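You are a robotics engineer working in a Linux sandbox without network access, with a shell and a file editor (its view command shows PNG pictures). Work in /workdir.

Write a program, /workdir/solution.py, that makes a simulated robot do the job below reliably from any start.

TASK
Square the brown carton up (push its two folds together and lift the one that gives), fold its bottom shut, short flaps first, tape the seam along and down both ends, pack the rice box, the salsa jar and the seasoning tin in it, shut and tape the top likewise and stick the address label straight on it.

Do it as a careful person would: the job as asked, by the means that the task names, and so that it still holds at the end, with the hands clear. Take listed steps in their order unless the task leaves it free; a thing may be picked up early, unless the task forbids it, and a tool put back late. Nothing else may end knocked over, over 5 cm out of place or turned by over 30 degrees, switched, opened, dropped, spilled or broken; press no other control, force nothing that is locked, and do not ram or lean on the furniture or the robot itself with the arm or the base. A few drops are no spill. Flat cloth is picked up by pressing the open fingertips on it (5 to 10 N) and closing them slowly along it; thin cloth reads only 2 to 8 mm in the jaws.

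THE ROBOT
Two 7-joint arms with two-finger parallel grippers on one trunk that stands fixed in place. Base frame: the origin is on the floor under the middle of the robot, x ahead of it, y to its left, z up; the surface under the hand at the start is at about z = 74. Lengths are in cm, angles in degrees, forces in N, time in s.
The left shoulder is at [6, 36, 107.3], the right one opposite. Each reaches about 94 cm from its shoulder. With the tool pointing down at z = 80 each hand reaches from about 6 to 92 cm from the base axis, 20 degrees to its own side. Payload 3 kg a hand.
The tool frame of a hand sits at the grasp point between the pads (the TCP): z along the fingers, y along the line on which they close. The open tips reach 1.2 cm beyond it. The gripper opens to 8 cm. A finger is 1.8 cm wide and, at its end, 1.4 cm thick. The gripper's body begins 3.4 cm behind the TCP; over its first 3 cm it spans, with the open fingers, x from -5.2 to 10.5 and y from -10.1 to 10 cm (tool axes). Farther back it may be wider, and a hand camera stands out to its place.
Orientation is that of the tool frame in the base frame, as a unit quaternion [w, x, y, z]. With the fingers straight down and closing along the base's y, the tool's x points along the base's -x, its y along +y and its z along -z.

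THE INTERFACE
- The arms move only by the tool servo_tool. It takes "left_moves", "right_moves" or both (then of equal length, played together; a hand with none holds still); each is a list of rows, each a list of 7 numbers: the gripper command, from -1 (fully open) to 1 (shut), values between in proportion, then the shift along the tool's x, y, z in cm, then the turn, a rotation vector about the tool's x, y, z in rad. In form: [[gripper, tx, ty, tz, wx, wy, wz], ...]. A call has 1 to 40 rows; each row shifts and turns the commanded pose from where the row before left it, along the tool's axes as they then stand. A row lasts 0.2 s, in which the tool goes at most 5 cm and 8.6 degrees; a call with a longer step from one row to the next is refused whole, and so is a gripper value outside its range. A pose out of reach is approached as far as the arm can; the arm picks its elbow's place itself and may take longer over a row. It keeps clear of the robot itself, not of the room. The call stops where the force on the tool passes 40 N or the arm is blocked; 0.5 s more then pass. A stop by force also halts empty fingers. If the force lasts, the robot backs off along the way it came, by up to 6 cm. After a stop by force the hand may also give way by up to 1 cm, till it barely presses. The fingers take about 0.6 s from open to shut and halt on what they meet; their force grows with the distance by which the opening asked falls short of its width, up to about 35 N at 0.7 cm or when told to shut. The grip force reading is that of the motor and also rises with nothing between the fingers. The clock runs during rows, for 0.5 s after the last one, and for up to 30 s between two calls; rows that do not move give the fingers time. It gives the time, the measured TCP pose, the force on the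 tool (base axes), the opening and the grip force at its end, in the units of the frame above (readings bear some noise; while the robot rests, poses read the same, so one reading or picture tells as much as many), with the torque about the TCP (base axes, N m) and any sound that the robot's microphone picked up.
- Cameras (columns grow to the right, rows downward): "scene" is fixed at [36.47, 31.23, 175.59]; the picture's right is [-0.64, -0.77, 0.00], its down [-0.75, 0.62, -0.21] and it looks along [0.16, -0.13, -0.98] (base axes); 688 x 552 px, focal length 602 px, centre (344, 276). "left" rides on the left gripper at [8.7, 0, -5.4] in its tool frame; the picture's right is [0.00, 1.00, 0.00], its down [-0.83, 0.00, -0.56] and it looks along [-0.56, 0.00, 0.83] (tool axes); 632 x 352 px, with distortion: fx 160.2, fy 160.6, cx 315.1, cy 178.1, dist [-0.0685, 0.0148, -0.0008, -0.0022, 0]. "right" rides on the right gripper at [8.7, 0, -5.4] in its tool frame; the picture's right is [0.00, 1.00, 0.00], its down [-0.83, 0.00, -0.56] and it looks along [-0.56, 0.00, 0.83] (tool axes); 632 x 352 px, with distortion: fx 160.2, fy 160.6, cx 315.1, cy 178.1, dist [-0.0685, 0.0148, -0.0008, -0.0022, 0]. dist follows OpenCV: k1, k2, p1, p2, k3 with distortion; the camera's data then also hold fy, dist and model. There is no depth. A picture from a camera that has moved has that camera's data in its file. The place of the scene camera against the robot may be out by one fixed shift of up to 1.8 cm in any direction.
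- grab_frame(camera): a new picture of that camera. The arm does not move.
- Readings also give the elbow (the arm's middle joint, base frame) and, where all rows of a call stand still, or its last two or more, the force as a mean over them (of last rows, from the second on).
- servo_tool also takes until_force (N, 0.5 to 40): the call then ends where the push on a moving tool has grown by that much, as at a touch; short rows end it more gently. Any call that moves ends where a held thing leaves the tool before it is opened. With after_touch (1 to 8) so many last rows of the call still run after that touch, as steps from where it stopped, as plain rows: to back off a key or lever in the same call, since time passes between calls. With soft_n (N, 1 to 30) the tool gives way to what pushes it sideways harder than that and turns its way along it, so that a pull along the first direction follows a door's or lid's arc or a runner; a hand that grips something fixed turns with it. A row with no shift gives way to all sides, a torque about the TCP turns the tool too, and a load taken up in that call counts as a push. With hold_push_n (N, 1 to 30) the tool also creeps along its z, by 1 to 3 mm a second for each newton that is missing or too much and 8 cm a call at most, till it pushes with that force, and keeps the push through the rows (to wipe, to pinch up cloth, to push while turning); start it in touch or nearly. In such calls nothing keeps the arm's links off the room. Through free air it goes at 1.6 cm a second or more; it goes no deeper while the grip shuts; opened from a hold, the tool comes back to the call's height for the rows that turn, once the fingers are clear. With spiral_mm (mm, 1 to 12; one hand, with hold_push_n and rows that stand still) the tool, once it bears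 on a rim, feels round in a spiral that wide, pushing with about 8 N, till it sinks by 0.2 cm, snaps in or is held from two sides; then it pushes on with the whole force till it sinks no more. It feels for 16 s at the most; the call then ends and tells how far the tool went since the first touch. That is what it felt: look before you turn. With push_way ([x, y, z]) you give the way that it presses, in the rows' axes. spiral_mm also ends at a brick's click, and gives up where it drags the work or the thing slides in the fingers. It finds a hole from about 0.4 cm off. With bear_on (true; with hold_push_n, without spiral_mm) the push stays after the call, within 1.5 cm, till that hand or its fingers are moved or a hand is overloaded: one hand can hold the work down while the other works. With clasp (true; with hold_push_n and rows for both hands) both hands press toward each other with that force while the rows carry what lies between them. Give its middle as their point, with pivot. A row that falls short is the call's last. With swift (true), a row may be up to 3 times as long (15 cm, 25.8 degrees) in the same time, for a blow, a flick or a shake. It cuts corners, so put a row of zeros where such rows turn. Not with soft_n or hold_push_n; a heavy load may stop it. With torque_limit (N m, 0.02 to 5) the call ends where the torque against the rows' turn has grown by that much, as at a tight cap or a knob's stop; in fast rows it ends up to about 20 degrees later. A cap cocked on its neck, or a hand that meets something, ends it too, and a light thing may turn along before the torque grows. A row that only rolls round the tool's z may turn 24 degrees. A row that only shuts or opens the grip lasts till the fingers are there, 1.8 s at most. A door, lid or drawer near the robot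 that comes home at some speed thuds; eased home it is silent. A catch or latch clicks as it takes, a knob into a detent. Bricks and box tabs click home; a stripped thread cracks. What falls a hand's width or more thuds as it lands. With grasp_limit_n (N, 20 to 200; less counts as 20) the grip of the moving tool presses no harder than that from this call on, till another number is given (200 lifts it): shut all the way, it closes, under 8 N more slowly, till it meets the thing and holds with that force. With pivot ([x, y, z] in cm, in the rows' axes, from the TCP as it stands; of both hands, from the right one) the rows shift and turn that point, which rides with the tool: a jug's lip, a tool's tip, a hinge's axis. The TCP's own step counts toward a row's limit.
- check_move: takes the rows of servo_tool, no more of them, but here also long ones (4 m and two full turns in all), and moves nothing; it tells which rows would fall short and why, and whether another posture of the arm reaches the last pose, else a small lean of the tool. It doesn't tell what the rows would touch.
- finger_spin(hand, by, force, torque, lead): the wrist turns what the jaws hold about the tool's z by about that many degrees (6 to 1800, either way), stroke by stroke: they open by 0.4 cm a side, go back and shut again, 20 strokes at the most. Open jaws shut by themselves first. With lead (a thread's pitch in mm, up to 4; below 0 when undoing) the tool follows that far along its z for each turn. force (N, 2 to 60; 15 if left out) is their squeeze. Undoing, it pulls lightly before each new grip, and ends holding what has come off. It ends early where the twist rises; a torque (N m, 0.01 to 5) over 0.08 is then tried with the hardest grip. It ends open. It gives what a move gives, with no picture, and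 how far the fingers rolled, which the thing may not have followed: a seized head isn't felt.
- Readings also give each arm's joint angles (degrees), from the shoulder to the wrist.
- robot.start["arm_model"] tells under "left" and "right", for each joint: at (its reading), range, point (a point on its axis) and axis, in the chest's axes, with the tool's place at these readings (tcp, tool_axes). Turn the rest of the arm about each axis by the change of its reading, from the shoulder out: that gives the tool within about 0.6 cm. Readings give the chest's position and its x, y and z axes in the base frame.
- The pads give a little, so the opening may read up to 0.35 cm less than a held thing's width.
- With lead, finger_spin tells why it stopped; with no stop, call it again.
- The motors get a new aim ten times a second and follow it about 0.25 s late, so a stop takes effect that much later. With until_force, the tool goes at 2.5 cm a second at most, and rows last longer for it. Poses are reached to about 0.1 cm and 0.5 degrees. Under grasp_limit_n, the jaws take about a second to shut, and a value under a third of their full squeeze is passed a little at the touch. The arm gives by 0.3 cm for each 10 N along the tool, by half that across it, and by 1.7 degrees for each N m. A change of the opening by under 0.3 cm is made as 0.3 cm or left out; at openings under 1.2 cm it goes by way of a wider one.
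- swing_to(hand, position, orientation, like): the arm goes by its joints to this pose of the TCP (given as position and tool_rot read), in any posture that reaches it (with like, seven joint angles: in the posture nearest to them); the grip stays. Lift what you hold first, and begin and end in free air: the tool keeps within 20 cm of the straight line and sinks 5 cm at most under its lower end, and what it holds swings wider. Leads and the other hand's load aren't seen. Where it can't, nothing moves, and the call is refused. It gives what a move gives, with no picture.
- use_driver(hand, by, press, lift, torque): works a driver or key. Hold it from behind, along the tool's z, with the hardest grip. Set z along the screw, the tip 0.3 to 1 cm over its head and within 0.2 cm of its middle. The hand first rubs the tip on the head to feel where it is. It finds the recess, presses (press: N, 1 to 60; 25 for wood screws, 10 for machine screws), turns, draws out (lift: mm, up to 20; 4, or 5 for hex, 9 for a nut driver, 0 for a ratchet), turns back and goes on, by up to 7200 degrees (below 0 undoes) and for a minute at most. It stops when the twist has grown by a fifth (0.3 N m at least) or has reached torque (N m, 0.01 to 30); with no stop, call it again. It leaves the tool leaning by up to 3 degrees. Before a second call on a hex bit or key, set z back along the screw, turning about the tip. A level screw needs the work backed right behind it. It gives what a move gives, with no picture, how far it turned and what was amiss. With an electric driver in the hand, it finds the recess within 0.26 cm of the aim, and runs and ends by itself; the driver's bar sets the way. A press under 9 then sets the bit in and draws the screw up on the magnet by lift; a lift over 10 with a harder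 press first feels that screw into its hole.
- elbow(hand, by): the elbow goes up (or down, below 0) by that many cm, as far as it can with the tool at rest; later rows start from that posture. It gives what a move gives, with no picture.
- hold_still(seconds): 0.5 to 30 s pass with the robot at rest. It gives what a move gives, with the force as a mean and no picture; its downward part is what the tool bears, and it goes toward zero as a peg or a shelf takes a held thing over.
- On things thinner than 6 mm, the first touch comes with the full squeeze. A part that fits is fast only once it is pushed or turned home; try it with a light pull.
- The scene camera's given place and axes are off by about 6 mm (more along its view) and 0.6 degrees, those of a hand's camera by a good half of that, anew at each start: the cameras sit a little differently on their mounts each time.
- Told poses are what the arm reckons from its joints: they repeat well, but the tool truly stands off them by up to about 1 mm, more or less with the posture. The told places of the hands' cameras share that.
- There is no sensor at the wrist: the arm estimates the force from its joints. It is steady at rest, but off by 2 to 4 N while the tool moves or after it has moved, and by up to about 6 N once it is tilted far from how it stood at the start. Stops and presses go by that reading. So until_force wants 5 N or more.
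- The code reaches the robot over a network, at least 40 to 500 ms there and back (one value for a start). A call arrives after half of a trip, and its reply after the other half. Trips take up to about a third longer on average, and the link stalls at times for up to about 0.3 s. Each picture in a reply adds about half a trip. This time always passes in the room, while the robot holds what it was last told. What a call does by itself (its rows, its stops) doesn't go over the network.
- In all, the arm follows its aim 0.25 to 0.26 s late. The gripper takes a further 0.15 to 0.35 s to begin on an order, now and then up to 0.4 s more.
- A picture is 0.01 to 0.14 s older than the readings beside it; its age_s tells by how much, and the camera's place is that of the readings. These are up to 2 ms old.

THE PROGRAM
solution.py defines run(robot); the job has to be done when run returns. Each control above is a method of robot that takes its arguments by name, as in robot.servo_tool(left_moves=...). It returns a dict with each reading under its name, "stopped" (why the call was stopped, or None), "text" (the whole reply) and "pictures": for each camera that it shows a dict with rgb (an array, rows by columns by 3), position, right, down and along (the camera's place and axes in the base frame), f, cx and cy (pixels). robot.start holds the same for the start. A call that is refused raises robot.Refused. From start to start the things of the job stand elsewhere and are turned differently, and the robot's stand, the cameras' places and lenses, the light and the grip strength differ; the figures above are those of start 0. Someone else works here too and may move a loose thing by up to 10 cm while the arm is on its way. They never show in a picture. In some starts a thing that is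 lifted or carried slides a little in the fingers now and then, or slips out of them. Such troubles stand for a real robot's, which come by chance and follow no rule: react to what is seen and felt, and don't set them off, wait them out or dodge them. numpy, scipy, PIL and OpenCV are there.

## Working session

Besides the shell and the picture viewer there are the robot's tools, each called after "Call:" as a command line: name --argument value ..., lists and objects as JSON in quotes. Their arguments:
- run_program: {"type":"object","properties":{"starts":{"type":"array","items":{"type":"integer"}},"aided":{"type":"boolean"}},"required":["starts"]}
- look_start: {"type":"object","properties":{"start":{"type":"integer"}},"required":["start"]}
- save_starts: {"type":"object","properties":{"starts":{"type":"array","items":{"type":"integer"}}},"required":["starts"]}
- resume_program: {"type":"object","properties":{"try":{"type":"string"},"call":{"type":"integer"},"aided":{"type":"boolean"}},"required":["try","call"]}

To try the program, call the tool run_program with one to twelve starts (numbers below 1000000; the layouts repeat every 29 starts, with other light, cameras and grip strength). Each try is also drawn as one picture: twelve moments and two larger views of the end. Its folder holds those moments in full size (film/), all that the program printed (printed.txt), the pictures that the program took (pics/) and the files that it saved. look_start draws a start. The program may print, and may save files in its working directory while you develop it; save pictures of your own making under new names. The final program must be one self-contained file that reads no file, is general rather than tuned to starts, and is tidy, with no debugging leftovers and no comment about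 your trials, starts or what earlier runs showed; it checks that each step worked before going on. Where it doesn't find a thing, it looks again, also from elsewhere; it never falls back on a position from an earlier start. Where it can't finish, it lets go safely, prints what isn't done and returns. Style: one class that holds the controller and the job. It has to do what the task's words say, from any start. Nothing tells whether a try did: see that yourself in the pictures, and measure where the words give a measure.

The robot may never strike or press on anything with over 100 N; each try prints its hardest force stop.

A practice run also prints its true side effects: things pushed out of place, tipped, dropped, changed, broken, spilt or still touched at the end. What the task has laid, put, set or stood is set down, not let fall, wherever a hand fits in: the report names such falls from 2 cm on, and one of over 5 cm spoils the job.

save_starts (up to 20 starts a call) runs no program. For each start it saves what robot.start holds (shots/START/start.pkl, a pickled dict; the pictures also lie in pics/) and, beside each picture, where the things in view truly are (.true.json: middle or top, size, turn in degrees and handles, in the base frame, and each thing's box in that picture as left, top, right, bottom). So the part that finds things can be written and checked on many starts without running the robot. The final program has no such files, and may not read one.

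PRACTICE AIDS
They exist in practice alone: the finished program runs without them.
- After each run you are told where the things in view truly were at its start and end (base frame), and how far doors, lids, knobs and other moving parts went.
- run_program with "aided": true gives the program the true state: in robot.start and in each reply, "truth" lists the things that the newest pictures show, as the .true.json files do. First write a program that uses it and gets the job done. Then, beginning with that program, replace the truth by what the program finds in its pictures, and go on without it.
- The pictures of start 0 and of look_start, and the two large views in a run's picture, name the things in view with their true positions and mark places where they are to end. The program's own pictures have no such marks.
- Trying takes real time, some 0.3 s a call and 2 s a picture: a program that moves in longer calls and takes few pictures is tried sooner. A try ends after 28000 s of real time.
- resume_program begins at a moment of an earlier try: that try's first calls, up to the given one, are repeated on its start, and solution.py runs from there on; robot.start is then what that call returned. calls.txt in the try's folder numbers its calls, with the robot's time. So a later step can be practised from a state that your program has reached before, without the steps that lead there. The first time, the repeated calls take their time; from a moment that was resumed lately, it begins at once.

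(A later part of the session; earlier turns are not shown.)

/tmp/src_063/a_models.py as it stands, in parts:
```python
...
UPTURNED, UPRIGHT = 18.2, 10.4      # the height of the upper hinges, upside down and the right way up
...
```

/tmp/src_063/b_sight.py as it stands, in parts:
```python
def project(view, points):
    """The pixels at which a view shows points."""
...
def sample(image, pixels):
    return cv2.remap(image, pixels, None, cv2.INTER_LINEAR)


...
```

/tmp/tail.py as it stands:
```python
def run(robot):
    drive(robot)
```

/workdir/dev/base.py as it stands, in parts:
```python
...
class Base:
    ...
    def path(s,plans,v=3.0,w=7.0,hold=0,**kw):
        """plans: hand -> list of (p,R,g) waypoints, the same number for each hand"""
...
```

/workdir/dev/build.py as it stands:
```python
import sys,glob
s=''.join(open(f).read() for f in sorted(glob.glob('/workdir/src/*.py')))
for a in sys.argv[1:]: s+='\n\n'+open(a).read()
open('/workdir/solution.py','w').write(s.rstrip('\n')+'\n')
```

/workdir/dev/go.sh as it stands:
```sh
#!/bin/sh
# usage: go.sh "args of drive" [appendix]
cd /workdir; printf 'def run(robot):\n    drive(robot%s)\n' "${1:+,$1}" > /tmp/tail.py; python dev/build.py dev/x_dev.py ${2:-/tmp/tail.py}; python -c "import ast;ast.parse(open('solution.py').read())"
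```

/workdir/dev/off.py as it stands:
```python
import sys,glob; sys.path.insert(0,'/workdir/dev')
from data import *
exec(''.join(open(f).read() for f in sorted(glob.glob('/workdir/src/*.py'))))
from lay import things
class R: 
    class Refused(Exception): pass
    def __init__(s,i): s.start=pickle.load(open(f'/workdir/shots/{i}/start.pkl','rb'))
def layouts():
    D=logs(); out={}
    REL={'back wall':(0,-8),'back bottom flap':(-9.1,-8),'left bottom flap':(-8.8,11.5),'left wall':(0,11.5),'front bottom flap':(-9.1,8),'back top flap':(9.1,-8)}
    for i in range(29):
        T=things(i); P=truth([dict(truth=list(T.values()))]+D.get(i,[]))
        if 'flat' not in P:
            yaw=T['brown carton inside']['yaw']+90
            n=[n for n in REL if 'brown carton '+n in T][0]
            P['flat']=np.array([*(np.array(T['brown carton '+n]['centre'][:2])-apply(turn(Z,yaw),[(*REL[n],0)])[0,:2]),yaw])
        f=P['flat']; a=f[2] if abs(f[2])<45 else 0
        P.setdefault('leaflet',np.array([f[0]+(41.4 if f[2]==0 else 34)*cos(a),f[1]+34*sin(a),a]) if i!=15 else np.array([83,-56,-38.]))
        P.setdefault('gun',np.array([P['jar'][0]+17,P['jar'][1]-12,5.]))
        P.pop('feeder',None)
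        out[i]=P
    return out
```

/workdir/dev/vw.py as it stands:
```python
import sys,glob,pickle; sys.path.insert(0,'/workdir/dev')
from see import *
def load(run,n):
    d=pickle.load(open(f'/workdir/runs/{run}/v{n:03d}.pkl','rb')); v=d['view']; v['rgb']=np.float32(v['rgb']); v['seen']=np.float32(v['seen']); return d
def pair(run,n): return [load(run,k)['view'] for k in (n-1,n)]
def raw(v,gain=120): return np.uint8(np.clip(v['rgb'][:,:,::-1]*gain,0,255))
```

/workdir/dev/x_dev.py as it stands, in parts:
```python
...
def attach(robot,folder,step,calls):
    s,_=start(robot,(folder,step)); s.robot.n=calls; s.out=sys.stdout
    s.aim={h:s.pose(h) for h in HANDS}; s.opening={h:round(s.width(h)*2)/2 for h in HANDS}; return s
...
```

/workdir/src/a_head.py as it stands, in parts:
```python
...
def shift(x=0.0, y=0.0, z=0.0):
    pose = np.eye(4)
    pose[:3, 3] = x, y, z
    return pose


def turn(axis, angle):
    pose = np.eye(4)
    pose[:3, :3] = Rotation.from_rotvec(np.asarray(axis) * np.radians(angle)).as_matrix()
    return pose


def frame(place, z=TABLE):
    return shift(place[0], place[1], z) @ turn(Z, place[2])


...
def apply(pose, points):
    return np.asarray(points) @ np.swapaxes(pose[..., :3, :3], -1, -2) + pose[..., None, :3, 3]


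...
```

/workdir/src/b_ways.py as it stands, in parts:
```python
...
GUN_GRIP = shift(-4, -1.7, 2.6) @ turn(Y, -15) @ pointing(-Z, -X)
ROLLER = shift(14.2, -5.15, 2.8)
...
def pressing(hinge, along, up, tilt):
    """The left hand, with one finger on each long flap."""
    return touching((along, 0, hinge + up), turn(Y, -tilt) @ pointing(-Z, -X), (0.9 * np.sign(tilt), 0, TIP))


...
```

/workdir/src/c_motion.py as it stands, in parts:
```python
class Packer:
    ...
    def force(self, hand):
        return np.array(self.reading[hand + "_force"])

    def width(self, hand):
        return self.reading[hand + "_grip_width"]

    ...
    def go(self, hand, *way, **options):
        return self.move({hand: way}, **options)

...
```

```bash
cd /workdir; cat dev/x_dev.py; cat dev/lg; cat dev/t_tape.py; cat dev/t_plan.py
```

```text
import pickle,time,os,glob,traceback,sys,re
np.set_printoptions(precision=1, suppress=True, linewidth=170)
NAMES={'rice':'rice box','jar':'salsa jar','tin':'seasoning tin','gun':'red tape gun','label':'address label','leaflet':'leaflet'}
class Count:
    def __init__(s,r): s.r=r; s.n=0; s.start=r.start; s.Refused=r.Refused
    def __getattr__(s,k):
        f=getattr(s.r,k)
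        def g(**kw):
            t=time.time()
            try: r=f(**kw)
            except s.Refused as e:
                if k!='swing_to': Dev.me.log('     REFUSED',k,str(e)[:200])
                raise
            s.n+=1
            if k=='check_move' and 'every row' not in r['text']: Dev.me.log('     check',f'{time.time()-t:.1f}s',r['text'][:230])
            return r
        return g
_fit,_shows=fit,shows_tape
def shows_tape(views,pose,line):
    r=_shows(views,pose,line); Dev.me.log('  tape?',np.array(line[0]),r); return r
def fit(views,name,*a):
    r=_fit(views,name,*a)
    if name=='stuck label':
        s=Dev.me; t=s.T.get('address label'); s.log('  stuck label',r[0],f'{r[1]:.2f}',t and (t['centre'],t['yaw'],t['tilt'],t['foot_top_z']),s.T.get('brown carton front top flap',{}).get('centre'))
    return r
class Dev(Packer):
    T={}; QUIET=False; nv=0; issues=[]; STRICT=False
    def log(s,*a): print(f"[{s.robot.n} t{s.reading['time']:.0f}]",*a,file=s.out); s.out.flush()
    def note(s,r):
        for t in r.get('truth') or []: s.T[t['name']]=t
        n=len(s.sounds); r=super().note(r); st=r.get('stopped') or ''
        if s.sounds[n:] or st and 'as much as' not in st: s.log('   >>',*s.sounds[n:],st[:110])
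        return r
    def carton_truth(s):
        T=s.T
        if 'brown carton' not in T: return ''
        o=' '.join(f"{n.split()[2][:2]}{n.split()[3][0].upper()}{t['now']:.0f}" for n,t in sorted(T.items()) if 'now' in t and 'carton' in n and abs(t['now'])>0.5)
        t=T['brown carton']; return f"{t['centre']} yaw {t['yaw']} tilt {t.get('tilt')} {o}"
    def snap(s,h):
        v=super().snap(h); s.nv+=1
        pickle.dump(dict(view=dict(v,rgb=np.float16(v['rgb']),seen=np.float16(v['seen'])),T=dict(s.T),places=dict(s.places),state=s.state,hand=h,pose=s.pose(h)),open(f'v{s.robot.n:03d}.pkl','wb'))
        return v
    def track(s,views,name,model=None,**k):
        old=s.places[name].copy(); r=super().track(views,name,model,**k); p=s.places[name]; t=s.T.get(NAMES.get(name))
        show=name=='carton' or len(views)==1 or np.linalg.norm((p-old)[:2])>0.8
        m=show and _fit(views,model or name,[p])[1]
        if name=='carton': s.log('  see',model,p,f'{m:.2f}','moved',p-old,s.carton_truth())
        elif show: s.log('  see',name,p,f'{m:.2f}','moved',p-old,'err',t and (p[:2]-t['centre'][:2]).round(2).tolist(),t and round(wrap(p[2]-t['yaw'],90),1))
        return r
    def inspect(s,*states):
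        v=super().inspect(*states)
        if len(states)>1: s.log('  merits',*[f"{m}={_fit(v,m,[s.places['carton']])[1]:.2f}" for m in states])
        return v
    def choose(s,*options):
        t=time.process_time(); c=super().choose(*options)
        s.log('  chose',[x.args[4:] if isinstance(x,partial) else x if not isinstance(x,np.ndarray) or x.ndim==1 else x[:3,[0,3]].T.ravel() for x in c if not isinstance(x,list)] if isinstance(c,tuple) else c,f'{time.process_time()-t:.0f}s'); return c
    def move(s,ways,*a,**k):
        moved=[h for h in ways if len(ways)==1 or not np.allclose(ways[h][-1],s.aim[h],atol=.01)]
        try: return super().move(ways,*a,**k)
        finally:
            if (k.get('rest') or k.get('until_force')) and not s.QUIET: s.log('     mv',*[f"{h[0]} {s.pose(h)[:3,3]} F{s.force(h)} w{s.width(h)}" for h in ways if h in moved])
    def feel(s,h,d,force,enough=bool):
        a=s.aim[h]; s.QUIET=True; f0=s.force(h); H=[]
        def e(): H.append(round(float((f0-s.force(h))@d),1)); return enough()
        try: super().feel(h,d,force,e)
        finally: s.QUIET=False; s.log('     felt',round((s.aim[h]-a)[:3,3]@d,1),H[-6:],round(float((f0-s.force(h))@d),1),'w',s.width(h))
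    def swing(s,h,*a):
        try: super().swing(h,*a)
        except s.robot.Refused as e: s.log('     refused',h,s.joints(h).round(0),a[1].round(0),len(a),str(e)[:140]); raise
        len(a)==2 and s.log('     swing',h,s.joints(h).round(0),'off',np.abs(s.joints(h)-a[1]).max().round(0))
    def holding(s):
        r=super().holding(); s.held and s.log('     holding',s.held[1],r,s.width(s.held[0]),'grip',s.reading[s.held[0]+'_finger_force']); return r
    def let_go(s):
        e=sys.exc_info()[1]; where=[f.name for f in traceback.extract_tb(e.__traceback__)][1:]
        s.log('TROUBLE',repr(e)[:150],where); status(s,'',s.out); s.issues.append(f'{s.step}@{s.robot.n}:{str(e)[:60]}'); super().let_go()
def start(robot,resume=None):
    robot=Count(robot); first=0
    s=Dev(robot) if not resume else Dev.__new__(Dev)
    if resume:
        folder,first=resume; folder=glob.glob(f'/workdir/runs/{folder}*')[0]
        d=pickle.load(open(f'{folder}/state{first}.pkl','rb')); s.__dict__.update(dict(held=None,shunned={h:[] for h in HANDS}),**d); s.robot=robot; robot.n=d['calls']; s.troubles=RuntimeError,robot.Refused
    s.out=open('log.txt','w'); s.note(robot.start); Dev.me=s
    return s,first
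def save(s,i):
    d={k:v for k,v in s.__dict__.items() if k not in('robot','out','troubles')}; d['calls']=s.robot.n; pickle.dump(d,open(f'state{i}.pkl','wb'))
def drive(robot,resume=None,last=99):
    s,first=start(robot,resume); t0=time.time()
    for i,(name,step,worked) in enumerate(s.steps()):
        if i<first: continue
        save(s,i); s.step=i
        if i>last: break
        s.log('STEP',i,name)
        def check():
            try: r=worked()
            except s.troubles as e: s.log('CHECK ERROR',repr(e)[:150]); s.issues.append(f'{i}@{s.robot.n}:check {str(e)[:50]}'); raise
            if not r: s.log('NOT DONE'); s.issues.append(f'{i}@{s.robot.n}:notdone')
            return r
        try: trouble=s.attempt(step,check)
        except Exception as e: s.log(traceback.format_exc()[-900:]); trouble=repr(e)
        if trouble: save(s,99); print('FAILED',i,name,trouble[:150]); break
        if i==0: s.log(s.places,s.table.round(2).tolist())
    else: save(s,i+1); print('all done')
    if s.issues: print(*s.issues[:8],sep=' | ')
    s.log('END real',round(time.time()-t0)); return s
def attach(robot,folder,step,calls):
    s,_=start(robot,(folder,step)); s.robot.n=calls; s.out=sys.stdout
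    s.aim={h:s.pose(h) for h in HANDS}; s.opening={h:round(s.width(h)*2)/2 for h in HANDS}; return s
def status(s,tag='',file=None):
    o=[]
    for h in HANDS:
        o.append(f"{h[0]} {s.pose(h)[:3,3]} F{s.force(h)} q{s.joints(h).round(0)}")
    a,b=s.robot_balls('left')[4:,None],s.robot_balls('right')[None,4:]
    g=np.linalg.norm(a[...,:3]-b[...,:3],axis=-1)-a[...,3]-b[...,3]
    print(tag,re.sub(' +',' ',' | '.join(o)).replace('. ',' '),f'gap {g.min():.1f}',np.unravel_index(g.argmin(),g.shape)[0]+4,np.unravel_index(g.argmin(),g.shape)[1]+4,file=file)
def shot(s,cam,name,key='address'):
    from PIL import Image
    r=s.note(s.robot.grab_frame(camera=cam)); Image.fromarray(r['pictures'][cam]['rgb']).save(name+'.png')
    P=np.linalg.inv(frame(s.places['carton']))
    print(name,*[(apply(P,[x['centre']])[0].round(1).tolist(),round(wrap(x.get('yaw',0)-s.places['carton'][2],90),1),x.get('tilt'),x.get('foot_top_z')) for x in r.get('truth') or [] if key in x['name']])
#!/bin/sh
# lg run_startN fromStep [toStep]
sed -n "/STEP $2 /,/STEP ${3:-99} /p" /workdir/runs/$1/log.txt | grep '^\[\|^ l \|Error' | grep -v '\^\^\|~~' | sed 's/  */ /g; s/\[ /[/g; s/ \]/]/g; s/np.float64//g; s/array//g' | cut -c1-${W:-190}
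from t_why import *
def f(a):
    hinge,y=a; s=P(0); sc=sum(taping(hinge),[])
    return [' '.join(f'{min(s.effort(ways_of(sc,frame((x,y,yaw))),[]),20):2.0f}' for yaw in (-18,-6,0,6,18)) for x in (42,46,50,54,58,62,66)]
if __name__=='__main__':
  with Pool(2) as p:
    for hinge in (UPTURNED,UPRIGHT):
        ys=(26,20,14,8,0,-10)
        for y,r in zip(ys,p.map(f,[(hinge,y) for y in ys])): print(f'{y:3d} |',' | '.join(r))
        print()
  s=P(0)
  for pl in((54,12,0),(46,12,0),(58,20,0),(56,0,0)): print(pl,why(s,ways_of(sum(taping(UPTURNED),[]),frame(pl)),[]))
import sys,time; sys.path.insert(0,'/workdir/dev')
from off import *
from multiprocessing import Pool
LAY=layouts()
EDGE={0:28.5,1:28.5,2:48,3:53.2,4:33.5,5:38.5,6:38.7,7:48,8:28.5,9:28.7,10:28.2,12:38.4,13:38.3,14:23.3,28:33.5,11:33.5,16:28.5,17:28.5,18:43.5,19:38.5,20:38.5,21:33.5,22:38.5,23:43.5,24:28.5,25:38.5,26:38.5,27:48}
class Done(Exception): pass
def txt(x):
    return str(x.round(0).astype(int)) if isinstance(x,np.ndarray) and x.ndim==1 else '' if isinstance(x,(np.ndarray,list)) or x is None else f'{x:.1f}' if isinstance(x,float) else str(x.args[4:]) if isinstance(x,partial) else str(x)
class P(Packer):
    def __init__(s,i):
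        super().__init__(R(i)); s.log=[]; s.places={('carton' if k=='flat' else k):v.copy() for k,v in LAY[i].items()}
        s.table=np.array([(-1,0,EDGE[i]),(0,1,-70),(0,-1,-44),(1,0,-EDGE[i]-50)]) if i!=15 else np.array([(cos(a),sin(a),-d) for a,d in((137,-47.6),(227,41.9),(47,75),(-43,98))])
    def carry(s,script,end): s.places['carton']=np.array(end)
    def inspect(s,*a): pass
    def perform(s,*a): pass
    def set_down(s,*a): pass
    def pick(s,n,*a):
        try: super().pick(n,*a)
        except Done: s.log[-1]=n+' '+s.log[-1]; del s.places[n]; return s.last[:3]
    def park(s,*a): raise Done
    def choose(s,*o):
        t=time.time()
        try: c=s.last=super().choose(*o)
        except RuntimeError: s.log.append(f'NONE {time.time()-t:.0f}s'); raise
        x=' '.join(txt(x) for x in c[1:]) if isinstance(c,tuple) else '->'+txt(c)
        if isinstance(c,tuple) and len(c)==4 and not isinstance(c[0],str): x+=' ('+' '.join(f'{v:.0f}' for v in s.costs(*c))+')'
        elif isinstance(c,tuple): x=c[0][0]+(f'{c[3]-c[2]:.1f}' if c[3]-c[2]<2 else '')+('L' if c[1][2,2]>-.9 else '')
        s.log.append(x+(f' {time.time()-t:.0f}s' if time.time()-t>3 else '')); return c
def job(i):
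    s=P(i)
    for st,f in(('flat',s.square),('tall',s.upturn),('bottom taped',s.turn_over),('on its side',s.turn_over)):
        s.state=st
        try: f()
        except RuntimeError: break
    else:
      s.state='spread'
      for n in GOODS:
        try: s.pack(n)
        except (Done,RuntimeError): del s.places[n]
    return i,LAY[i]['flat'].round(0).astype(int),re.sub(' +',' ',' | '.join(s.log))
if __name__=='__main__':
    for r in Pool(2).imap(job,[int(a) for a in sys.argv[1:]] or range(29)): print(*r,flush=True)
```

```bash
cd /workdir; W=170 dev/lg 070_start27 12 13 | head -150
```

```text
[414 t733] STEP 12 tape its top
[414 t733] chose [0, ([59. , 13.5, 6.]), None] 0s
[414 t733] chose ['right', ([-1. , 0. , -0.3, -4. , -1.7, 2.6]), 2.2, 4.6] 0s
[419 t741] mv r [77.7 -26.5 86.7] F[2.4 1.7 -1.5] w4.6
[420 t741] see gun [81.7 -24.4 5.7] 0.74 moved [0. -0. 0.] err [0.08, 0.06] 0.7
[421 t742] mv r [77.8 -26.5 81.7] F[1.1 1.3 -0.8] w4.6
[422 t742] see gun [81.7 -24.3 6.1] 0.49 moved [0. 0.1 0.4] err [0.08, 0.17] 1.1
[423 t745] mv r [77.8 -26.6 76.5] F[2.1 1.5 -0.5] w4.6
[424 t747] mv r [77.8 -26.6 76.6] F[2.7 2. -1.5] w2.18
[425 t748] mv r [77.7 -26.6 78.5] F[1.7 5.4 -7.] w2.18
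[429 t756] swing left [-57. -51. 69. 124. 47. 71. -0.] off 3.0
[432 t762] mv l [52.2 12.8 92.7] F[-1.8 1.2 -0.4] w8.0 r [72.8 15.2 108.8] F[0.2 0.9 -6.2] w2.18
[433 t764] mv l [52.3 12.8 87.] F[-1.6 -0.1 8.7] w7.96
[434 t766] mv l [52.3 12.8 85.9] F[-1.9 -0.1 13.7] w7.88
[435 t768] mv r [73.6 15.2 98.9] F[0.3 1.7 -5.2] w2.18
[439 t772] >> heard: rip 
[439 t772] felt 0.8 [-0.8, 0.1, 2.3, 3.9] 3.9 w 2.18
[440 t774] >> heard: rip 
[440 t774] mv r [72.7 15.1 102.3] F[4.8 2.3 -8.6] w2.18
[441 t777] mv r [70.6 14.8 104.9] F[1. 1.9 -8.1] w2.18
[447 t783] >> heard: rip 
[447 t783] felt 1.2 [0.8, 1.1, 1.2, 1.1, 4.6] 10.1 w 2.18
[448 t787] >> heard: rip, rip 
[448 t787] mv l [51.8 12.7 86.] F[-10. -1.1 19.1] w8.0 r [60.9 13.8 103.7] F[1.3 2.3 4.2] w2.18
[449 t790] mv l [56.9 29.9 95.9] F[0.1 0.2 -1.7] w8.0
[450 t796] >> heard: rip, rip, rip 
[450 t796] mv r [40.3 11.6 98.8] F[1.8 1.1 0.3] w2.18
[451 t798] mv l [66.5 14.8 89.4] F[1. 1.1 0.6] w8.0
[452 t801] mv l [66.6 14.8 88.] F[-2.7 0. 11.8] w7.92
[453 t803] >> heard: rip 
[453 t803] mv r [36. 11.2 98.8] F[1.6 1.9 2.2] w2.18
[454 t806] mv r [33.4 10.9 96.6] F[-1.4 2.8 -5.1] w2.18
[460 t812] >> heard: rip 
[463 t814] felt 1.8 [-0.2, -0.1, 1.2, 2.8, 3.6, 4.8] 8.0 w 2.22
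[464 t816] >> heard: rip, snap, rip 
[464 t816] mv r [34.9 11.1 93.3] F[-7.5 2. -5.9] w2.22
[465 t819] >> heard: snap 
[465 t819] mv r [34.2 11. 96.6] F[2.1 1.4 -6.4] w2.18
[466 t821] mv l [66.1 22.8 101.9] F[-0.4 1.3 -1.] w8.0 r [34.3 11. 106.5] F[-1.2 1.8 -7.6] w2.18
[467 t822] refused right [-40. 55. 106. 128. 139. -4. -31.] [-80. 42. 107. 139. 59. 29. -15.] 3 it found no way there; nothing moved
[467 t822] refused right [-40. 55. 106. 128. 139. -4. -31.] [-55. 22. 70. 103. -27. 56. 19.] 2 it found no way there; nothing moved
[467 t822] refused right [-40. 55. 106. 128. 139. -4. -31.] [-81. 41. 108. 139. 60. 29. -15.] 3 it found no way there; nothing moved
[467 t822] refused right [-40. 55. 106. 128. 139. -4. -31.] [-54. 21. 69. 103. -26. 56. 18.] 2 it found no way there; nothing moved
[469 t827] swing right [-108. -25. 106. 103. 29. 57. -16.] off 2.0
[472 t830] holding gun True 2.18 grip 35.6
[473 t832] mv r [77.9 -26.5 79.1] F[0.9 1.5 -6.9] w2.18
[474 t834] mv r [77.9 -26.5 76.6] F[2. 2.1 -4.4] w2.18
[476 t837] mv r [77.9 -26.4 76.7] F[2. 1.7 -2.] w4.6
[483 t843] see top taped [59.2 13.7 6.7] 0.88 moved [0.2 0.2 0.7] [58.5, 21.8, 79.2] yaw 6.0 tilt 90 baB90 baT90 baW92 frB90 frT90 leB90 leT90 leW88 riB90 riT90 riW88
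[483 t843] merits top taped=0.88 top folded=0.84
[483 t843] tape? [-10. 10.6] True
[488 t851] mv l [43.7 11.9 93.5] F[-0.3 0.3 -0.4] w8.0
[489 t851] tape? [-11.8 8.6] True
[493 t857] swing left [-40. 7. 57. 106. -6. 70. -110.] off 1.0
[496 t860] mv l [73.3 18.2 93.5] F[-1.8 0.6 -0.4] w8.0
[497 t860] tape? [11.8 8.6] True
[497 t860] STEP 13 lay the label on it
```

```bash
cd /workdir; W=170 dev/lg 070_start1 12 13 | grep -v "refused\|swing" | head -120; W=170 dev/lg 070_start27 4 5 | grep -v "refused\|swing" | sed -n 8,45p
```

```text
[407 t783] STEP 12 tape its top
[407 t783] chose [0, ([53.8, 13.7, 12.]), None] 0s
[407 t783] chose ['right', ([-1. , 0. , -0.3, -4. , -1.7, 2.6]), 2.2, 4.6] 0s
[412 t792] mv r [50.9 -13.8 86.6] F[0.7 -0.4 1.4] w4.6
[413 t792] see gun [54.3 -10.9 20.8] 0.74 moved [0.2 0. 0.4] err [0.02, 0.07] -0.2
[414 t793] mv r [51.1 -13.7 81.6] F[-1.2 -2.1 1.9] w4.6
[415 t793] see gun [54.6 -10.8 21.4] 0.44 moved [0.3 0.1 0.6] err [0.27, 0.18] 0.4
[416 t797] mv r [51.1 -13.8 76.5] F[0.4 -1.3 1.2] w4.6
[417 t799] mv r [51.1 -13.8 76.5] F[0.2 -1.5 1.2] w2.18
[418 t800] mv r [51.1 -13.7 78.5] F[-0.3 -2.1 -3.1] w2.18
[424 t814] mv l [47.1 12.3 92.8] F[-1.1 0.3 -1.2] w7.98 r [67.2 17.1 108.7] F[-0.7 -3.9 1.1] w2.65
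[425 t816] mv l [47.2 12.3 87.] F[-1.8 -1.4 8.4] w7.96
[426 t818] mv l [47.2 12.2 85.9] F[-2.7 0.5 15.2] w7.88
[427 t820] mv r [67.9 17.2 98.7] F[0.7 -3.8 0.] w2.65
[443 t838] felt 3.2 [-0.5, -0.6, 1.3, -0.3, -0.2, 0.5] 0.5 w 2.65
[443 t838] TROUBLE RuntimeError('the right hand feels nothing') ['tape', 'bear', 'feel', 'feel']
 l [47.2 12.2 85.8] F[-2.3 0.6 13.8] q[-81 -23 120 146 35 18 21.] | r [64.7 16.6 98.8] F[1.3 -4.2 -1] q[28 44 5 82 87 62 49.] gap 6.9 31 14
[443 t838] holding gun True 2.65 grip 42.6
[450 t849] holding gun True 2.65 grip 42.3
[451 t851] mv r [51.4 -13.9 79.2] F[2. -1.3 1.6] w2.65
[452 t854] mv r [51.3 -14.1 77.3] F[-1.5 -2.1 0.4] w2.63
[454 t857] mv r [51.3 -13.9 77.5] F[2.1 -0.7 1.6] w4.63
[461 t864] see top taped [53.8 13.7 11.8] 0.83 moved [-0.1 0. -0.2] [51.9, 21.9, 79.2] yaw 12.0 tilt 90 baB90 baT52 baW92 frB90 frT52 leB90 leT89 leW88 riB90 riT89 riW88
[461 t864] see gun [53.6 -10.8 34.3] 0.55 moved [-1. 0. 12.9] err [-0.19, -0.02] -0.7
[461 t864] merits top taped=0.83 top folded=0.81
[461 t864] tape? [-10. 10.6] False
[461 t864] NOT DONE
[461 t864] chose [0, ([53.8, 13.7, 11.8]), None] 0s
[461 t864] chose ['right', ([-1. , 0. , -0.3, -4. , -1.7, 2.6]), 2.2, 4.6] 0s
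[466 t872] mv r [51.4 -14.2 86.7] F[0.6 -3. 2.3] w4.6
[467 t872] see gun [53.9 -10.7 34.7] 0.69 moved [0.3 0.1 0.4] err [0.11, 0.06] -0.3
[468 t874] mv r [51.6 -14.2 81.6] F[0.2 -2.6 2.3] w4.6
[469 t874] see gun [53.7 -10.7 34.4] 0.41 moved [-0.2 0. -0.3] err [-0.11, 0.09] -0.6
[470 t877] mv r [51.6 -14.3 76.5] F[0.1 -1.3 1.5] w4.6
[471 t879] mv r [51.6 -14.3 76.5] F[0.1 -3. 3.5] w2.18
[472 t881] mv r [51.5 -14.3 78.5] F[0.1 -0.3 -2.2] w2.18
[480 t896] mv l [47.1 12.4 92.8] F[-3.4 -0.3 0.7] w7.98 r [67.4 16.8 108.9] F[1.4 -3.5 -0.9] w2.18
[481 t898] mv l [47.1 12.4 87.] F[-0.9 0.1 6.6] w7.96
[482 t900] mv l [47.1 12.4 85.8] F[-2.1 -2.2 12.] w7.9
[483 t902] mv r [68. 16.9 98.9] F[0.5 -3.2 0.4] w2.18
[491 t911] felt 1.6 [0.8, 1.8, 3.1, 3.4, 4.9, 6.0] 8.0 w 2.21
[492 t913] mv r [66.6 16.5 102.3] F[6.3 -2.2 -1.8] w2.21
[493 t916] mv r [64.4 16.1 104.9] F[-0.2 -2.3 -0.1] w2.18
[499 t923] felt 1.2 [-0.1, 0.3, 0.8, -0.1, 4.5] 9.3 w 2.18
[500 t927] >> heard: rip, rip 
[500 t927] mv l [46.4 12.2 85.9] F[3.5 -1. 15.] w7.93 r [54.9 14.1 103.8] F[3. -1.8 12.4] w2.18
[501 t930] >> heard: rip 
[501 t930] mv l [49.2 29.7 96.] F[-4.8 -1.1 -0.2] w7.98
[502 t936] >> heard: rip 
[502 t936] mv r [34.5 9.8 98.8] F[0.9 -3.6 6.5] w2.18
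[503 t939] mv l [60.4 15.6 89.4] F[-3. -1.4 0.5] w7.98
[504 t942] mv l [60.4 15.6 88.] F[-6.6 -2. 13.2] w7.88
[505 t944] mv r [30.2 8.8 98.8] F[1.8 -3. 5.9] w2.18
[506 t947] mv r [27.8 8.4 96.6] F[1.4 -4.2 -0.2] w2.18
[515 t957] felt 1.8 [1.2, 1.2, 1.3, 2.1, 4.3, 5.0] 6.8 w 2.21
[516 t959] mv r [29.4 8.7 93.3] F[-5. -5.4 0.8] w2.21
[517 t962] >> heard: snap 
[517 t962] mv r [28.6 8.6 96.6] F[1.1 -3.6 -1.5] w2.18
[518 t964] mv l [59.1 23.5 101.8] F[-2.9 -1.1 0.5] w7.98 r [28.6 8.6 106.6] F[0.4 -3.4 -1.9] w2.18
[523 t972] holding gun True 2.18 grip 42.0
[524 t974] mv r [51.6 -14.4 79.1] F[0.2 -1.3 -3.2] w2.18
[525 t977] mv r [51.6 -14.5 76.6] F[0.3 -2.8 -0.7] w2.18
[527 t980] mv r [51.6 -14.4 76.8] F[0.5 -2. 1.3] w4.6
[534 t987] see top taped [53.7 13.9 12.2] 0.90 moved [-0.1 0.1 0.4] [51.9, 22.0, 79.2] yaw 12.0 tilt 90 baB90 baT90 baW92 frB90 frT90 leB90 leT90 leW88 riB90 riT90 riW88
[534 t987] merits top taped=0.90 top folded=0.80
[534 t987] tape? [-10. 10.6] False
[534 t987] NOT DONE
[534 t987] chose [0, ([53.7, 13.9, 12.2]), None] 0s
[534 t987] chose ['right', ([-1. , 0. , -0.3, -4. , -1.7, 2.6]), 2.2, 4.6] 0s
[539 t995] mv r [51.5 -14.2 86.6] F[0.1 -2. 1.4] w4.6
[540 t995] see gun [53.9 -10.6 35.] 0.70 moved [0.2 0.1 -0.4] err [0.08, 0.06] 0.0
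[541 t996] mv r [51.6 -14.1 81.6] F[1.5 -1.6 0.] w4.6
[542 t996] see gun [53.9 -10.6 35.3] 0.41 moved [0. 0.1 0.3] err [0.08, 0.14] 0.3
[543 t1000] mv r [51.6 -14.2 76.5] F[0.9 -1.2 2.7] w4.6
[544 t1002] mv r [51.6 -14.2 76.5] F[1.6 -1.5 3.7] w2.18
[545 t1003] mv r [51.6 -14.2 78.5] F[1. -1. -3.3] w2.18
[550 t1013] mv l [47. 12.5 92.6] F[-2. -0.4 -0.3] w7.98 r [67.5 17.2 108.5] F[0.2 -3.8 -0.8] w2.18
[551 t1015] mv l [47. 12.5 86.7] F[-2.5 0.7 -0.8] w7.98
[552 t1017] mv l [47. 12.4 85.8] F[-4.7 1.3 12.1] w7.98
[553 t1019] mv r [68.2 17.2 98.6] F[2.1 -3.3 0.2] w2.18
[559 t1026] >> heard: rip 
[559 t1026] felt 1.2 [-0.4, -0.6, -0.6, 0.6, 2.5, 3.9] 3.9 w 2.18
[560 t1028] >> heard: rip 
[560 t1028] mv r [67. 16.9 102.] F[5.7 -1.6 -2.] w2.18
[561 t1031] mv r [64.9 16.6 104.6] F[0.7 -3.9 -0.7] w2.18
[566 t1037] >> heard: rip 
[566 t1037] felt 1.0 [0.3, 0.0, 0.4, 2.5] 7.2 w 2.18
[567 t1041] >> heard: rip, rip 
[567 t1041] mv l [46.4 12.3 85.9] F[-5.8 -2.5 12.] w7.98 r [55.5 14.5 103.6] F[2.2 -2.7 6.9] w2.18
[568 t1044] mv l [49.4 29.8 96.] F[-4.1 -1.7 0.3] w7.98
[569 t1050] >> heard: rip, rip, rip 
[569 t1050] mv r [35. 10.2 98.8] F[1.6 -4.2 7.2] w2.18
[570 t1053] mv l [60.7 15.9 89.5] F[-2.6 -0.8 0.4] w7.98
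[571 t1056] mv l [60.7 15.8 88.] F[-5.4 -2.2 13.3] w7.88
[572 t1058] >> heard: rip 
[572 t1058] mv r [30.8 9.2 98.8] F[2.5 -4.6 5.8] w2.18
[573 t1061] mv r [28.3 8.7 96.7] F[2.4 -2.6 -0.6] w2.18
[579 t1067] >> heard: rip 
[580 t1068] felt 1.4 [0.4, 1.0, 2.1, 2.1, 4.3, 5.1] 7.2 w 2.18
[581 t1070] >> heard: rip 
[581 t1070] mv r [29.4 9. 93.3] F[-3.6 -5.7 0.2] w2.21
[582 t1073] >> heard: snap 
[582 t1073] mv r [28.7 8.8 96.6] F[1.3 -4.1 -0.7] w2.18
[583 t1075] mv l [59. 23.6 102.] F[-3.2 0.2 -0.2] w7.98 r [28.8 8.8 106.7] F[0.3 -3.5 -2.5] w2.18
[587 t1082] holding gun True 2.18 grip 41.8
[588 t1084] mv r [51.6 -14.3 78.9] F[0.4 -2.5 -2.9] w2.18
[589 t1087] mv r [51.5 -14.3 76.5] F[0. -1.9 0.2] w2.18
[591 t1090] mv r [51.5 -14.4 76.6] F[0.5 -1.8 1.1] w4.6
[598 t1096] see top taped [53.8 13.9 12.9] 0.87 moved [0.2 0.1 0.8] [51.8, 22.1, 79.2] yaw 13.0 tilt 90 baB90 baT90 baW92 frB90 frT90 leB90 leT90 leW88 riB90 riT90 riW88
[598 t1096] merits top taped=0.87 top folded=0.80
[598 t1096] tape? [-10. 10.6] True
[604 t1107] mv l [38.6 10.5 93.6] F[-0.7 1.3 -0.5] w7.98
[605 t1107] tape? [-11.8 8.6] True
[611 t1117] mv l [67.4 19.9 93.6] F[-2.3 1.3 -0.1] w7.98
[612 t1117] tape? [11.8 8.6] True
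[612 t1117] STEP 13 lay the label on it
[115 t228] mv r [77.8 -26.3 76.5] F[0.2 0.6 -0.1] w4.6
[116 t230] mv r [77.8 -26.3 76.5] F[0.6 -0.4 0.] w2.18
[117 t231] mv r [77.8 -26.3 78.5] F[1.4 1.7 -6.9] w2.18
[124 t245] mv l [51.2 16. 100.5] F[-0.1 -0.1 -1.3] w8.0 r [72.2 16.2 116.7] F[0.6 2.3 -5.3] w2.18
[125 t247] mv l [51.4 15.9 94.8] F[2.8 0.5 7.3] w7.96
[126 t249] mv l [51.3 15.9 93.7] F[2.7 2. 13.8] w7.88
[127 t251] mv r [73.1 16.1 106.8] F[6.2 4.1 -5.4] w2.18
[133 t257] felt 1.2 [0.7, 1.1, 0.3, 2.2, 2.2, 1.3] 1.3 w 2.26
[134 t259] mv r [71.9 16. 110.2] F[7.6 1.8 -5.2] w2.26
[135 t262] mv r [69.5 16.1 112.8] F[0.9 1.9 -7.2] w2.18
[140 t267] felt 1.0 [0.5, 1.0, 0.6, 2.2] 6.4 w 2.18
[141 t271] mv l [50.7 15.8 93.8] F[-2.8 2. 13.7] w8.0 r [59.8 16. 111.7] F[1. 2. 2.1] w2.18
[142 t274] mv l [57.3 32.4 103.9] F[0.6 0.7 -0.2] w8.0
[143 t280] mv r [38.9 15.9 106.8] F[2.9 1.9 1.2] w2.18
[144 t283] mv l [65.3 16.4 97.4] F[2. 0.3 0.2] w8.0
[145 t285] mv l [65.3 16.4 95.9] F[0.5 -0.6 9.5] w7.92
[146 t287] mv r [34.6 15.9 106.7] F[1.8 1.8 0.1] w2.18
[147 t290] mv r [32.1 15.9 104.6] F[0.9 2.6 -6.9] w2.18
[156 t298] >> heard: rip 
[157 t299] felt 2.0 [1.2, 0.4, -0.1, 2.0, 2.3, 3.9] 5.5 w 2.18
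[158 t301] >> heard: rip 
[158 t301] mv r [34. 15.9 101.2] F[-3. 1.4 -4.7] w2.18
[159 t304] >> heard: snap 
[159 t304] mv r [33.1 15.9 104.6] F[-0.2 0.9 -7.] w2.18
[160 t306] mv l [66. 24.4 109.9] F[1.8 -0.7 0.2] w8.0 r [33.2 15.9 114.6] F[0.4 2.2 -6.3] w2.18
[163 t312] holding gun True 2.18 grip 35.5
[164 t314] mv r [77.8 -26.4 79.1] F[1.4 3.3 -5.5] w2.18
[165 t316] mv r [77.9 -26.4 76.5] F[3. 2.6 -3.2] w2.18
[166 t319] mv r [77.8 -26.4 76.5] F[1.8 3.3 -3.9] w4.6
[173 t325] see bottom folded [59. 19.4 12.1] 0.88 moved [0.8 3.5 11.9] [57.8, 27.7, 87.1] yaw -168.0 tilt 90 baB53 baT-1 baW92 frB53 frT2 leB90 leW88 riB90 riW88
[173 t325] merits bottom taped=0.85 bottom folded=0.88
[173 t325] tape? [-10. 18.3] False
[173 t325] NOT DONE
[173 t325] chose [(0.5963053052294113), ([60., 8., 0.]), (18.2,)] 1s
[177 t338] mv l [56. 32.9 89.1] F[1. 1.2 -0.4] w8.0 r [61.9 6. 89.2] F[1.3 2. -1.1] w8.0
[178 t340] mv l [56.6 30.7 89.1] F[0.8 0.4 -0.8] w8.0 r [61.4 8.1 89.2] F[0.3 -0.2 -1.8] w8.0
[179 t342] mv l [57. 28.9 89.1] F[-1.1 9.4 1.2] w8.0 r [61.2 9.8 89.2] F[0.1 -6.5 -2.6] w8.0
[180 t346] mv l [60.1 17.7 89.1] F[1.8 11. -0.5] w8.0 r [60.2 -1.8 89.2] F[-1.2 -9.2 -0.5] w8.0
```

```bash
cd /workdir; cat dev/last.py; ls runs/070_start1/ | grep v5 | head -30; cat dev/mont.py
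```

```text
from vw import *
run,k=sys.argv[1],int(sys.argv[2])
ns=sorted(int(f[-7:-4]) for f in glob.glob(f'runs/{run}/v*.pkl'))[-k:] if len(sys.argv)<4 else [int(a) for a in sys.argv[2:]]
grid([cv2.resize(raw(load(run,n)['view'],150)[0:310,130:500],None,fx=1.2,fy=1.2) for n in ns],3)
v533.pkl
v534.pkl
v540.pkl
v542.pkl
v597.pkl
v598.pkl
import sys,cv2,numpy as np
# usage: mont.py out cols scale files[:x0,y0,x1,y1]...
out,cols,sc=sys.argv[1],int(sys.argv[2]),float(sys.argv[3]); ims=[]
for a in sys.argv[4:]:
    f,*c=a.split(':'); im=cv2.imread(f)
    if im is None: print('missing',f); continue
    if c: x0,y0,x1,y1=map(int,c[0].split(',')); im=im[y0:y1,x0:x1]
    im=cv2.resize(im,None,fx=sc,fy=sc,interpolation=cv2.INTER_CUBIC if sc>1 else cv2.INTER_AREA)
    cv2.putText(im,f.split('/')[-1][:-4],(3,13),0,0.45,(0,255,255),1); ims.append(im)
H=max(i.shape[0] for i in ims); W=max(i.shape[1] for i in ims)
ims=[np.pad(i,((0,H-i.shape[0]),(0,W-i.shape[1]),(0,0))) for i in ims]
while len(ims)%cols: ims.append(ims[0]*0)
cv2.imwrite(out,np.vstack([np.hstack(ims[i:i+cols]) for i in range(0,len(ims),cols)]))
```

```bash
cd /workdir; cat dev/vw.py; cat > /tmp/a.py <<'E'
import sys; sys.path.insert(0,'/workdir/dev')
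from vw import *
ims=[]
for n in (533,534,597,598):
    d=load('070_start1',n); v=d['view']; pose=frame(d['places']['carton'])
    xs,ys=np.meshgrid(np.arange(-16,16,.07),np.arange(-11,11,.07))
    im=sample(v['rgb'],project(v,apply(pose,np.dstack([xs,ys,np.full_like(xs,10.6)]))))
    ims.append(np.uint8(np.clip(im*170,0,255))[...,::-1])
cv2.imwrite('/tmp/o.png',np.vstack([np.hstack(ims[:2]),np.hstack(ims[2:])]))
E
dev/py /tmp/a.py
```

```text
import sys,glob,pickle; sys.path.insert(0,'/workdir/dev')
from see import *
def load(run,n):
    d=pickle.load(open(f'/workdir/runs/{run}/v{n:03d}.pkl','rb')); v=d['view']; v['rgb']=np.float32(v['rgb']); v['seen']=np.float32(v['seen']); return d
def pair(run,n): return [load(run,k)['view'] for k in (n-1,n)]
def raw(v,gain=120): return np.uint8(np.clip(v['rgb'][:,:,::-1]*gain,0,255))
```

View /tmp/o.png

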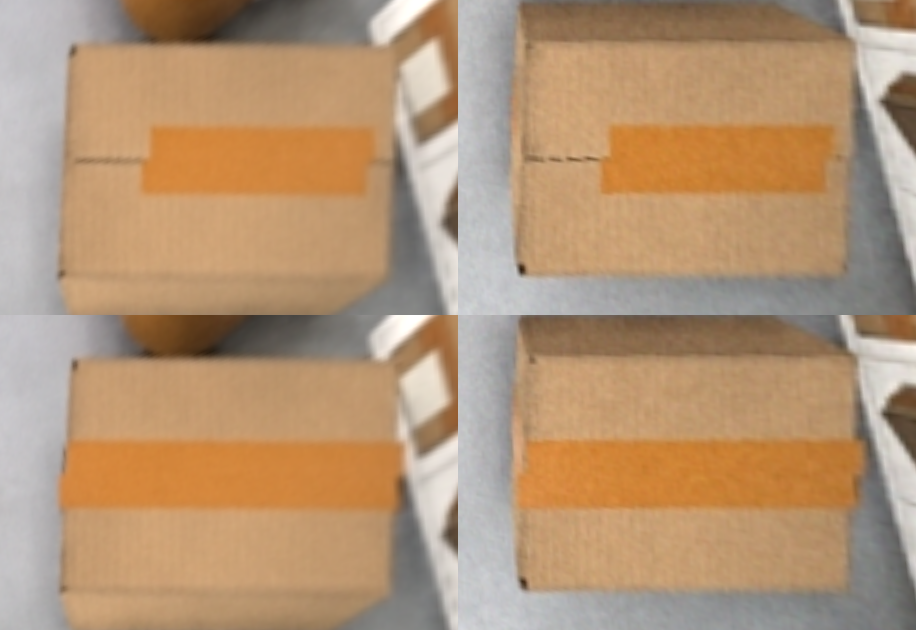

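```bash
cd /workdir; W=150 dev/lg 070_start10 3 5 | grep -v "refused\|swing" | sed -n 8,50p; W=150 dev/lg 070_start1 4 5 | grep -v "refused\|swing" | sed -n 9,36p
```

```text
[84 t190] mv l [46.3 35.2 104.9] F[0.4 -2.5 -1.7] w8.01 r [50.6 0.5 104.8] F[0.9 2.1 0.6] w7.99
[89 t194] see bottom folded [48.6 17.8 6.5] 0.86 moved [0.1 -0.1 -0.4] [48.0, 26.1, 87.1] yaw -173.0 tilt 90 baB46 baW92 frB46 frT1 leB89 leW88 riB89 
[89 t194] merits bottom folded=0.86 tube=0.49
[89 t194] STEP 4 tape its bottom
[89 t194] chose [0, ([48.6, 17.8, 6.5]), None] 0s
[89 t194] chose ['right', ([-1. , 0. , -0.3, -4. , -1.7, 2.6]), 2.2, 4.6] 0s
[94 t202] mv r [53.1 -11.8 86.5] F[0.5 0.9 0.1] w4.6
[95 t202] see gun [57.5 -10.6 -8.4] 0.73 moved [0.1 0.3 -0.1] err [-0.02, 0.02] 0.6
[96 t203] mv r [53.3 -11.6 81.5] F[0.9 0.9 0.9] w4.6
[97 t203] see gun [57.8 -10.6 -8.4] 0.47 moved [0.3 0. 0.] err [0.31, 0.02] 0.6
[98 t207] mv r [53.3 -11.6 76.4] F[0.7 2.1 0.] w4.6
[99 t209] mv r [53.3 -11.6 76.4] F[0.9 1.3 0.] w2.2
[100 t210] mv r [53.2 -11.6 78.4] F[-0.3 1.9 -3.8] w2.2
[106 t223] mv l [41.8 17. 100.6] F[-0.7 0.3 -1.8] w8.01 r [62.5 19.6 116.6] F[-1. 2.1 -5.6] w2.2
[107 t225] mv l [41.8 17. 94.8] F[-1.2 0.4 11.1] w7.96
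[108 t227] mv l [41.8 17. 93.7] F[-1.9 -1. 15.9] w7.85
[109 t229] mv r [63.2 19.7 106.6] F[0.1 1.8 -5.8] w2.2
[117 t238] >> heard: rip 
[117 t238] felt 1.6 [-1.1, 0.2, 1.4, 2.9, 3.4, 4.3] 4.3 w 2.2
[118 t240] >> heard: rip 
[118 t240] mv r [61.6 19.4 110.] F[4.2 1.4 -5.4] w2.2
[119 t244] mv r [59.4 19.2 112.7] F[0.7 1.2 -5.8] w2.2
[122 t247] >> heard: rip 
[122 t247] felt 0.6 [0.6, 0.5] 5.6 w 2.2
[123 t251] >> heard: rip, rip 
[123 t251] mv l [40.9 16.9 93.9] F[2.8 -0.6 2.7] w8.01 r [49.9 18.1 111.9] F[0. 3. 1.1] w2.2
[124 t254] mv l [45.5 34. 104.3] F[-0.7 -1.4 -0.2] w8.01
[125 t260] >> heard: rip, rip 
[125 t260] mv r [29. 15.7 107.] F[-1.1 2.5 0.] w2.2
[126 t263] mv l [55.2 18.9 97.8] F[-0.7 -0.2 -0.7] w8.01
[127 t266] mv l [55.3 19. 96.] F[-1.2 -1.4 6.1] w7.92
[128 t268] >> heard: rip 
[128 t268] mv r [24.8 15.2 107.] F[-0.6 1.6 1.5] w2.2
[129 t271] mv r [22.3 14.9 104.9] F[0.1 1.7 -6.9] w2.2
[140 t283] felt 2.2 [1.4, 2.2, 3.0, 3.5, 3.6, 4.4] 4.4 w 2.27
[141 t285] mv r [24.4 15.2 101.6] F[-2.5 2.2 -6.3] w2.29
[142 t288] >> heard: snap 
[142 t288] mv r [23.5 15.1 104.9] F[-1.1 3. -5.3] w2.2
[143 t290] mv l [55.1 27. 110.3] F[1.1 -2. -1.4] w8.01 r [23.5 15.1 114.9] F[-0.4 3.4 -5.] w2.2
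[146 t296] holding gun True 2.2 grip 24.7
[147 t298] mv r [53.2 -11.8 78.9] F[1.2 0.7 -3.8] w2.2
[148 t301] mv r [53.3 -11.8 76.5] F[0.3 1.1 -1.8] w2.2
[150 t304] mv r [53.3 -11.8 76.6] F[-0.2 0.5 0.3] w4.6
[117 t263] mv r [51.2 -13.7 76.5] F[1.9 -2.6 2.9] w2.18
[118 t265] mv r [51.1 -13.8 78.4] F[1.1 -1.8 -3.7] w2.18
[125 t278] mv l [49.6 18.2 100.5] F[-2.2 -2. -1.7] w7.98 r [70.4 17.8 116.7] F[-0.1 -4.8 -1.1] w2.18
[126 t280] mv l [49.7 18.1 94.9] F[-2.4 -1. 6.9] w7.98
[127 t282] mv l [49.7 18.1 93.8] F[-2.4 -1.8 14.3] w7.88
[128 t284] mv r [71.2 17.7 106.7] F[2. -3.8 -0.5] w2.18
[136 t293] felt 1.6 [4.1, 5.5, 5.3, 5.0, 5.7, 5.8] 5.8 w 2.26
[137 t295] mv r [69.7 17.6 110.] F[6.2 -4.1 -1.8] w2.26
[138 t298] mv r [67.4 17.8 112.7] F[-0.7 -4.3 -1.6] w2.18
[144 t305] felt 1.2 [0.9, 1.6, 1.2, 1.3, 4.5] 10.2 w 2.18
[145 t309] mv l [48.9 18.2 93.8] F[2.4 -0.8 22.] w7.98 r [57.7 18. 111.6] F[1.8 -3. 8.1] w2.18
[146 t312] mv l [55.7 34.5 103.8] F[-3.5 -2. -0.5] w7.98
[147 t318] >> heard: rip 
[147 t318] mv r [36.9 18.6 106.6] F[0.6 -5.2 8.8] w2.18
[148 t321] mv l [63.3 18.2 97.2] F[-2.5 -0.9 0.6] w7.98
[149 t324] mv l [63.3 18.2 95.9] F[-3.6 -0.9 13.9] w7.9
[150 t326] >> heard: rip 
[150 t326] mv r [32.4 18.8 106.4] F[-2.4 -4. 0.4] w2.18
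[151 t329] mv r [30. 18.9 104.3] F[-0.3 -5.1 -0.4] w2.18
[162 t341] >> heard: rip 
[163 t342] felt 2.4 [-0.1, -0.1, 0.9, 0.6, 3.1, 5.1] 6.3 w 2.18
[164 t344] >> heard: rip 
[164 t344] mv r [32.1 18.8 101.1] F[-1.7 -5.3 0.] w2.18
[165 t346] >> heard: snap 
[165 t346] mv r [31.4 18.8 104.4] F[0.6 -5.2 -1.3] w2.18
[166 t349] mv l [64.5 26.2 109.7] F[-4.3 -1.4 -0.5] w7.98 r [31.5 18.8 114.3] F[0.5 -4.3 -1.1] w2.18
[169 t355] holding gun True 2.18 grip 42.6
[170 t357] mv r [51.1 -14.1 79.1] F[0.9 -1.2 -2.1] w2.18
```

```bash
cd /workdir; cat > /tmp/e1.py <<'E'
def run(robot):
    s=attach(robot,'070_start10',4,109); s.out=open('log.txt','w'); s.QUIET=True
    s.opening['right']=0; s.opening['left']=8
    P=frame(s.places['carton']); H=UPTURNED
    s.aim['left']=P@pressing(H,-7.5,-0.35,12)
    def G(x,y,z,tilt,yaw=0,roll=0): return P@shift(x,y,H+z)@turn(Z,yaw)@turn(X,roll)@turn(Y,tilt)@turn(X,90)@np.linalg.inv(ROLLER)@GUN_GRIP
    def heard():
        r=' '.join(s.sounds); s.sounds.clear(); return r
    def sweep(tag,x,z,tilt,d,ys,yaw=0,roll=0):
        d=np.array(d); out=[]
        def at(y,k,along=0): return G(x+d[0]*k-d[1]*along*-1,y,z+d[1]*k-d[0]*along,tilt,yaw,roll)
        s.go('right',at(ys[0],-4),at(ys[0],-1.2),step=2,rest=2)
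        for y in ys:
            s.go('right',at(y,-1.2),step=1,rest=2); f0=s.force('right'); heard()
            s.go('right',at(y,0),at(y,0,.5),step=.4,rest=2); f=(f0-s.force('right'))@(P[:3,:3]@(d[0],0,d[1])); h=heard()
            s.go('right',at(y,-1.2,.5),step=1); h+=heard()
            out.append(f'{y:+.1f}:{f:.0f}'+('R' if 'rip' in h else ''))
            if 'rip' in h: break
        print(tag,'x',x,'z',z,'yaw',yaw,'roll',roll,*out,'w',s.width('right'))
        s.go('right',at(y,-12 if 'rip' in h else -4),step=2); heard()
    up=np.arange(-3.5,1.1,.5); dn=-up
    sweep('wall',12.15,-4.5,82,(-1,0),up,yaw=4)
    sweep('wall',12.15,-2,82,(-1,0),dn,yaw=4)
    s.go('right',G(16,0,6,82),G(10,0,6,82))
    sweep('top',10,1.2,85,(0,-1),up,roll=4)
    sweep('top',7,1.2,85,(0,-1),dn,roll=4)
    sweep('top',4,1.2,85,(0,-1),up)
    sweep('top',1,1.2,85,(0,-1),dn)
E
dev/go.sh "" /tmp/e1.py
```

```text
(no output)
```

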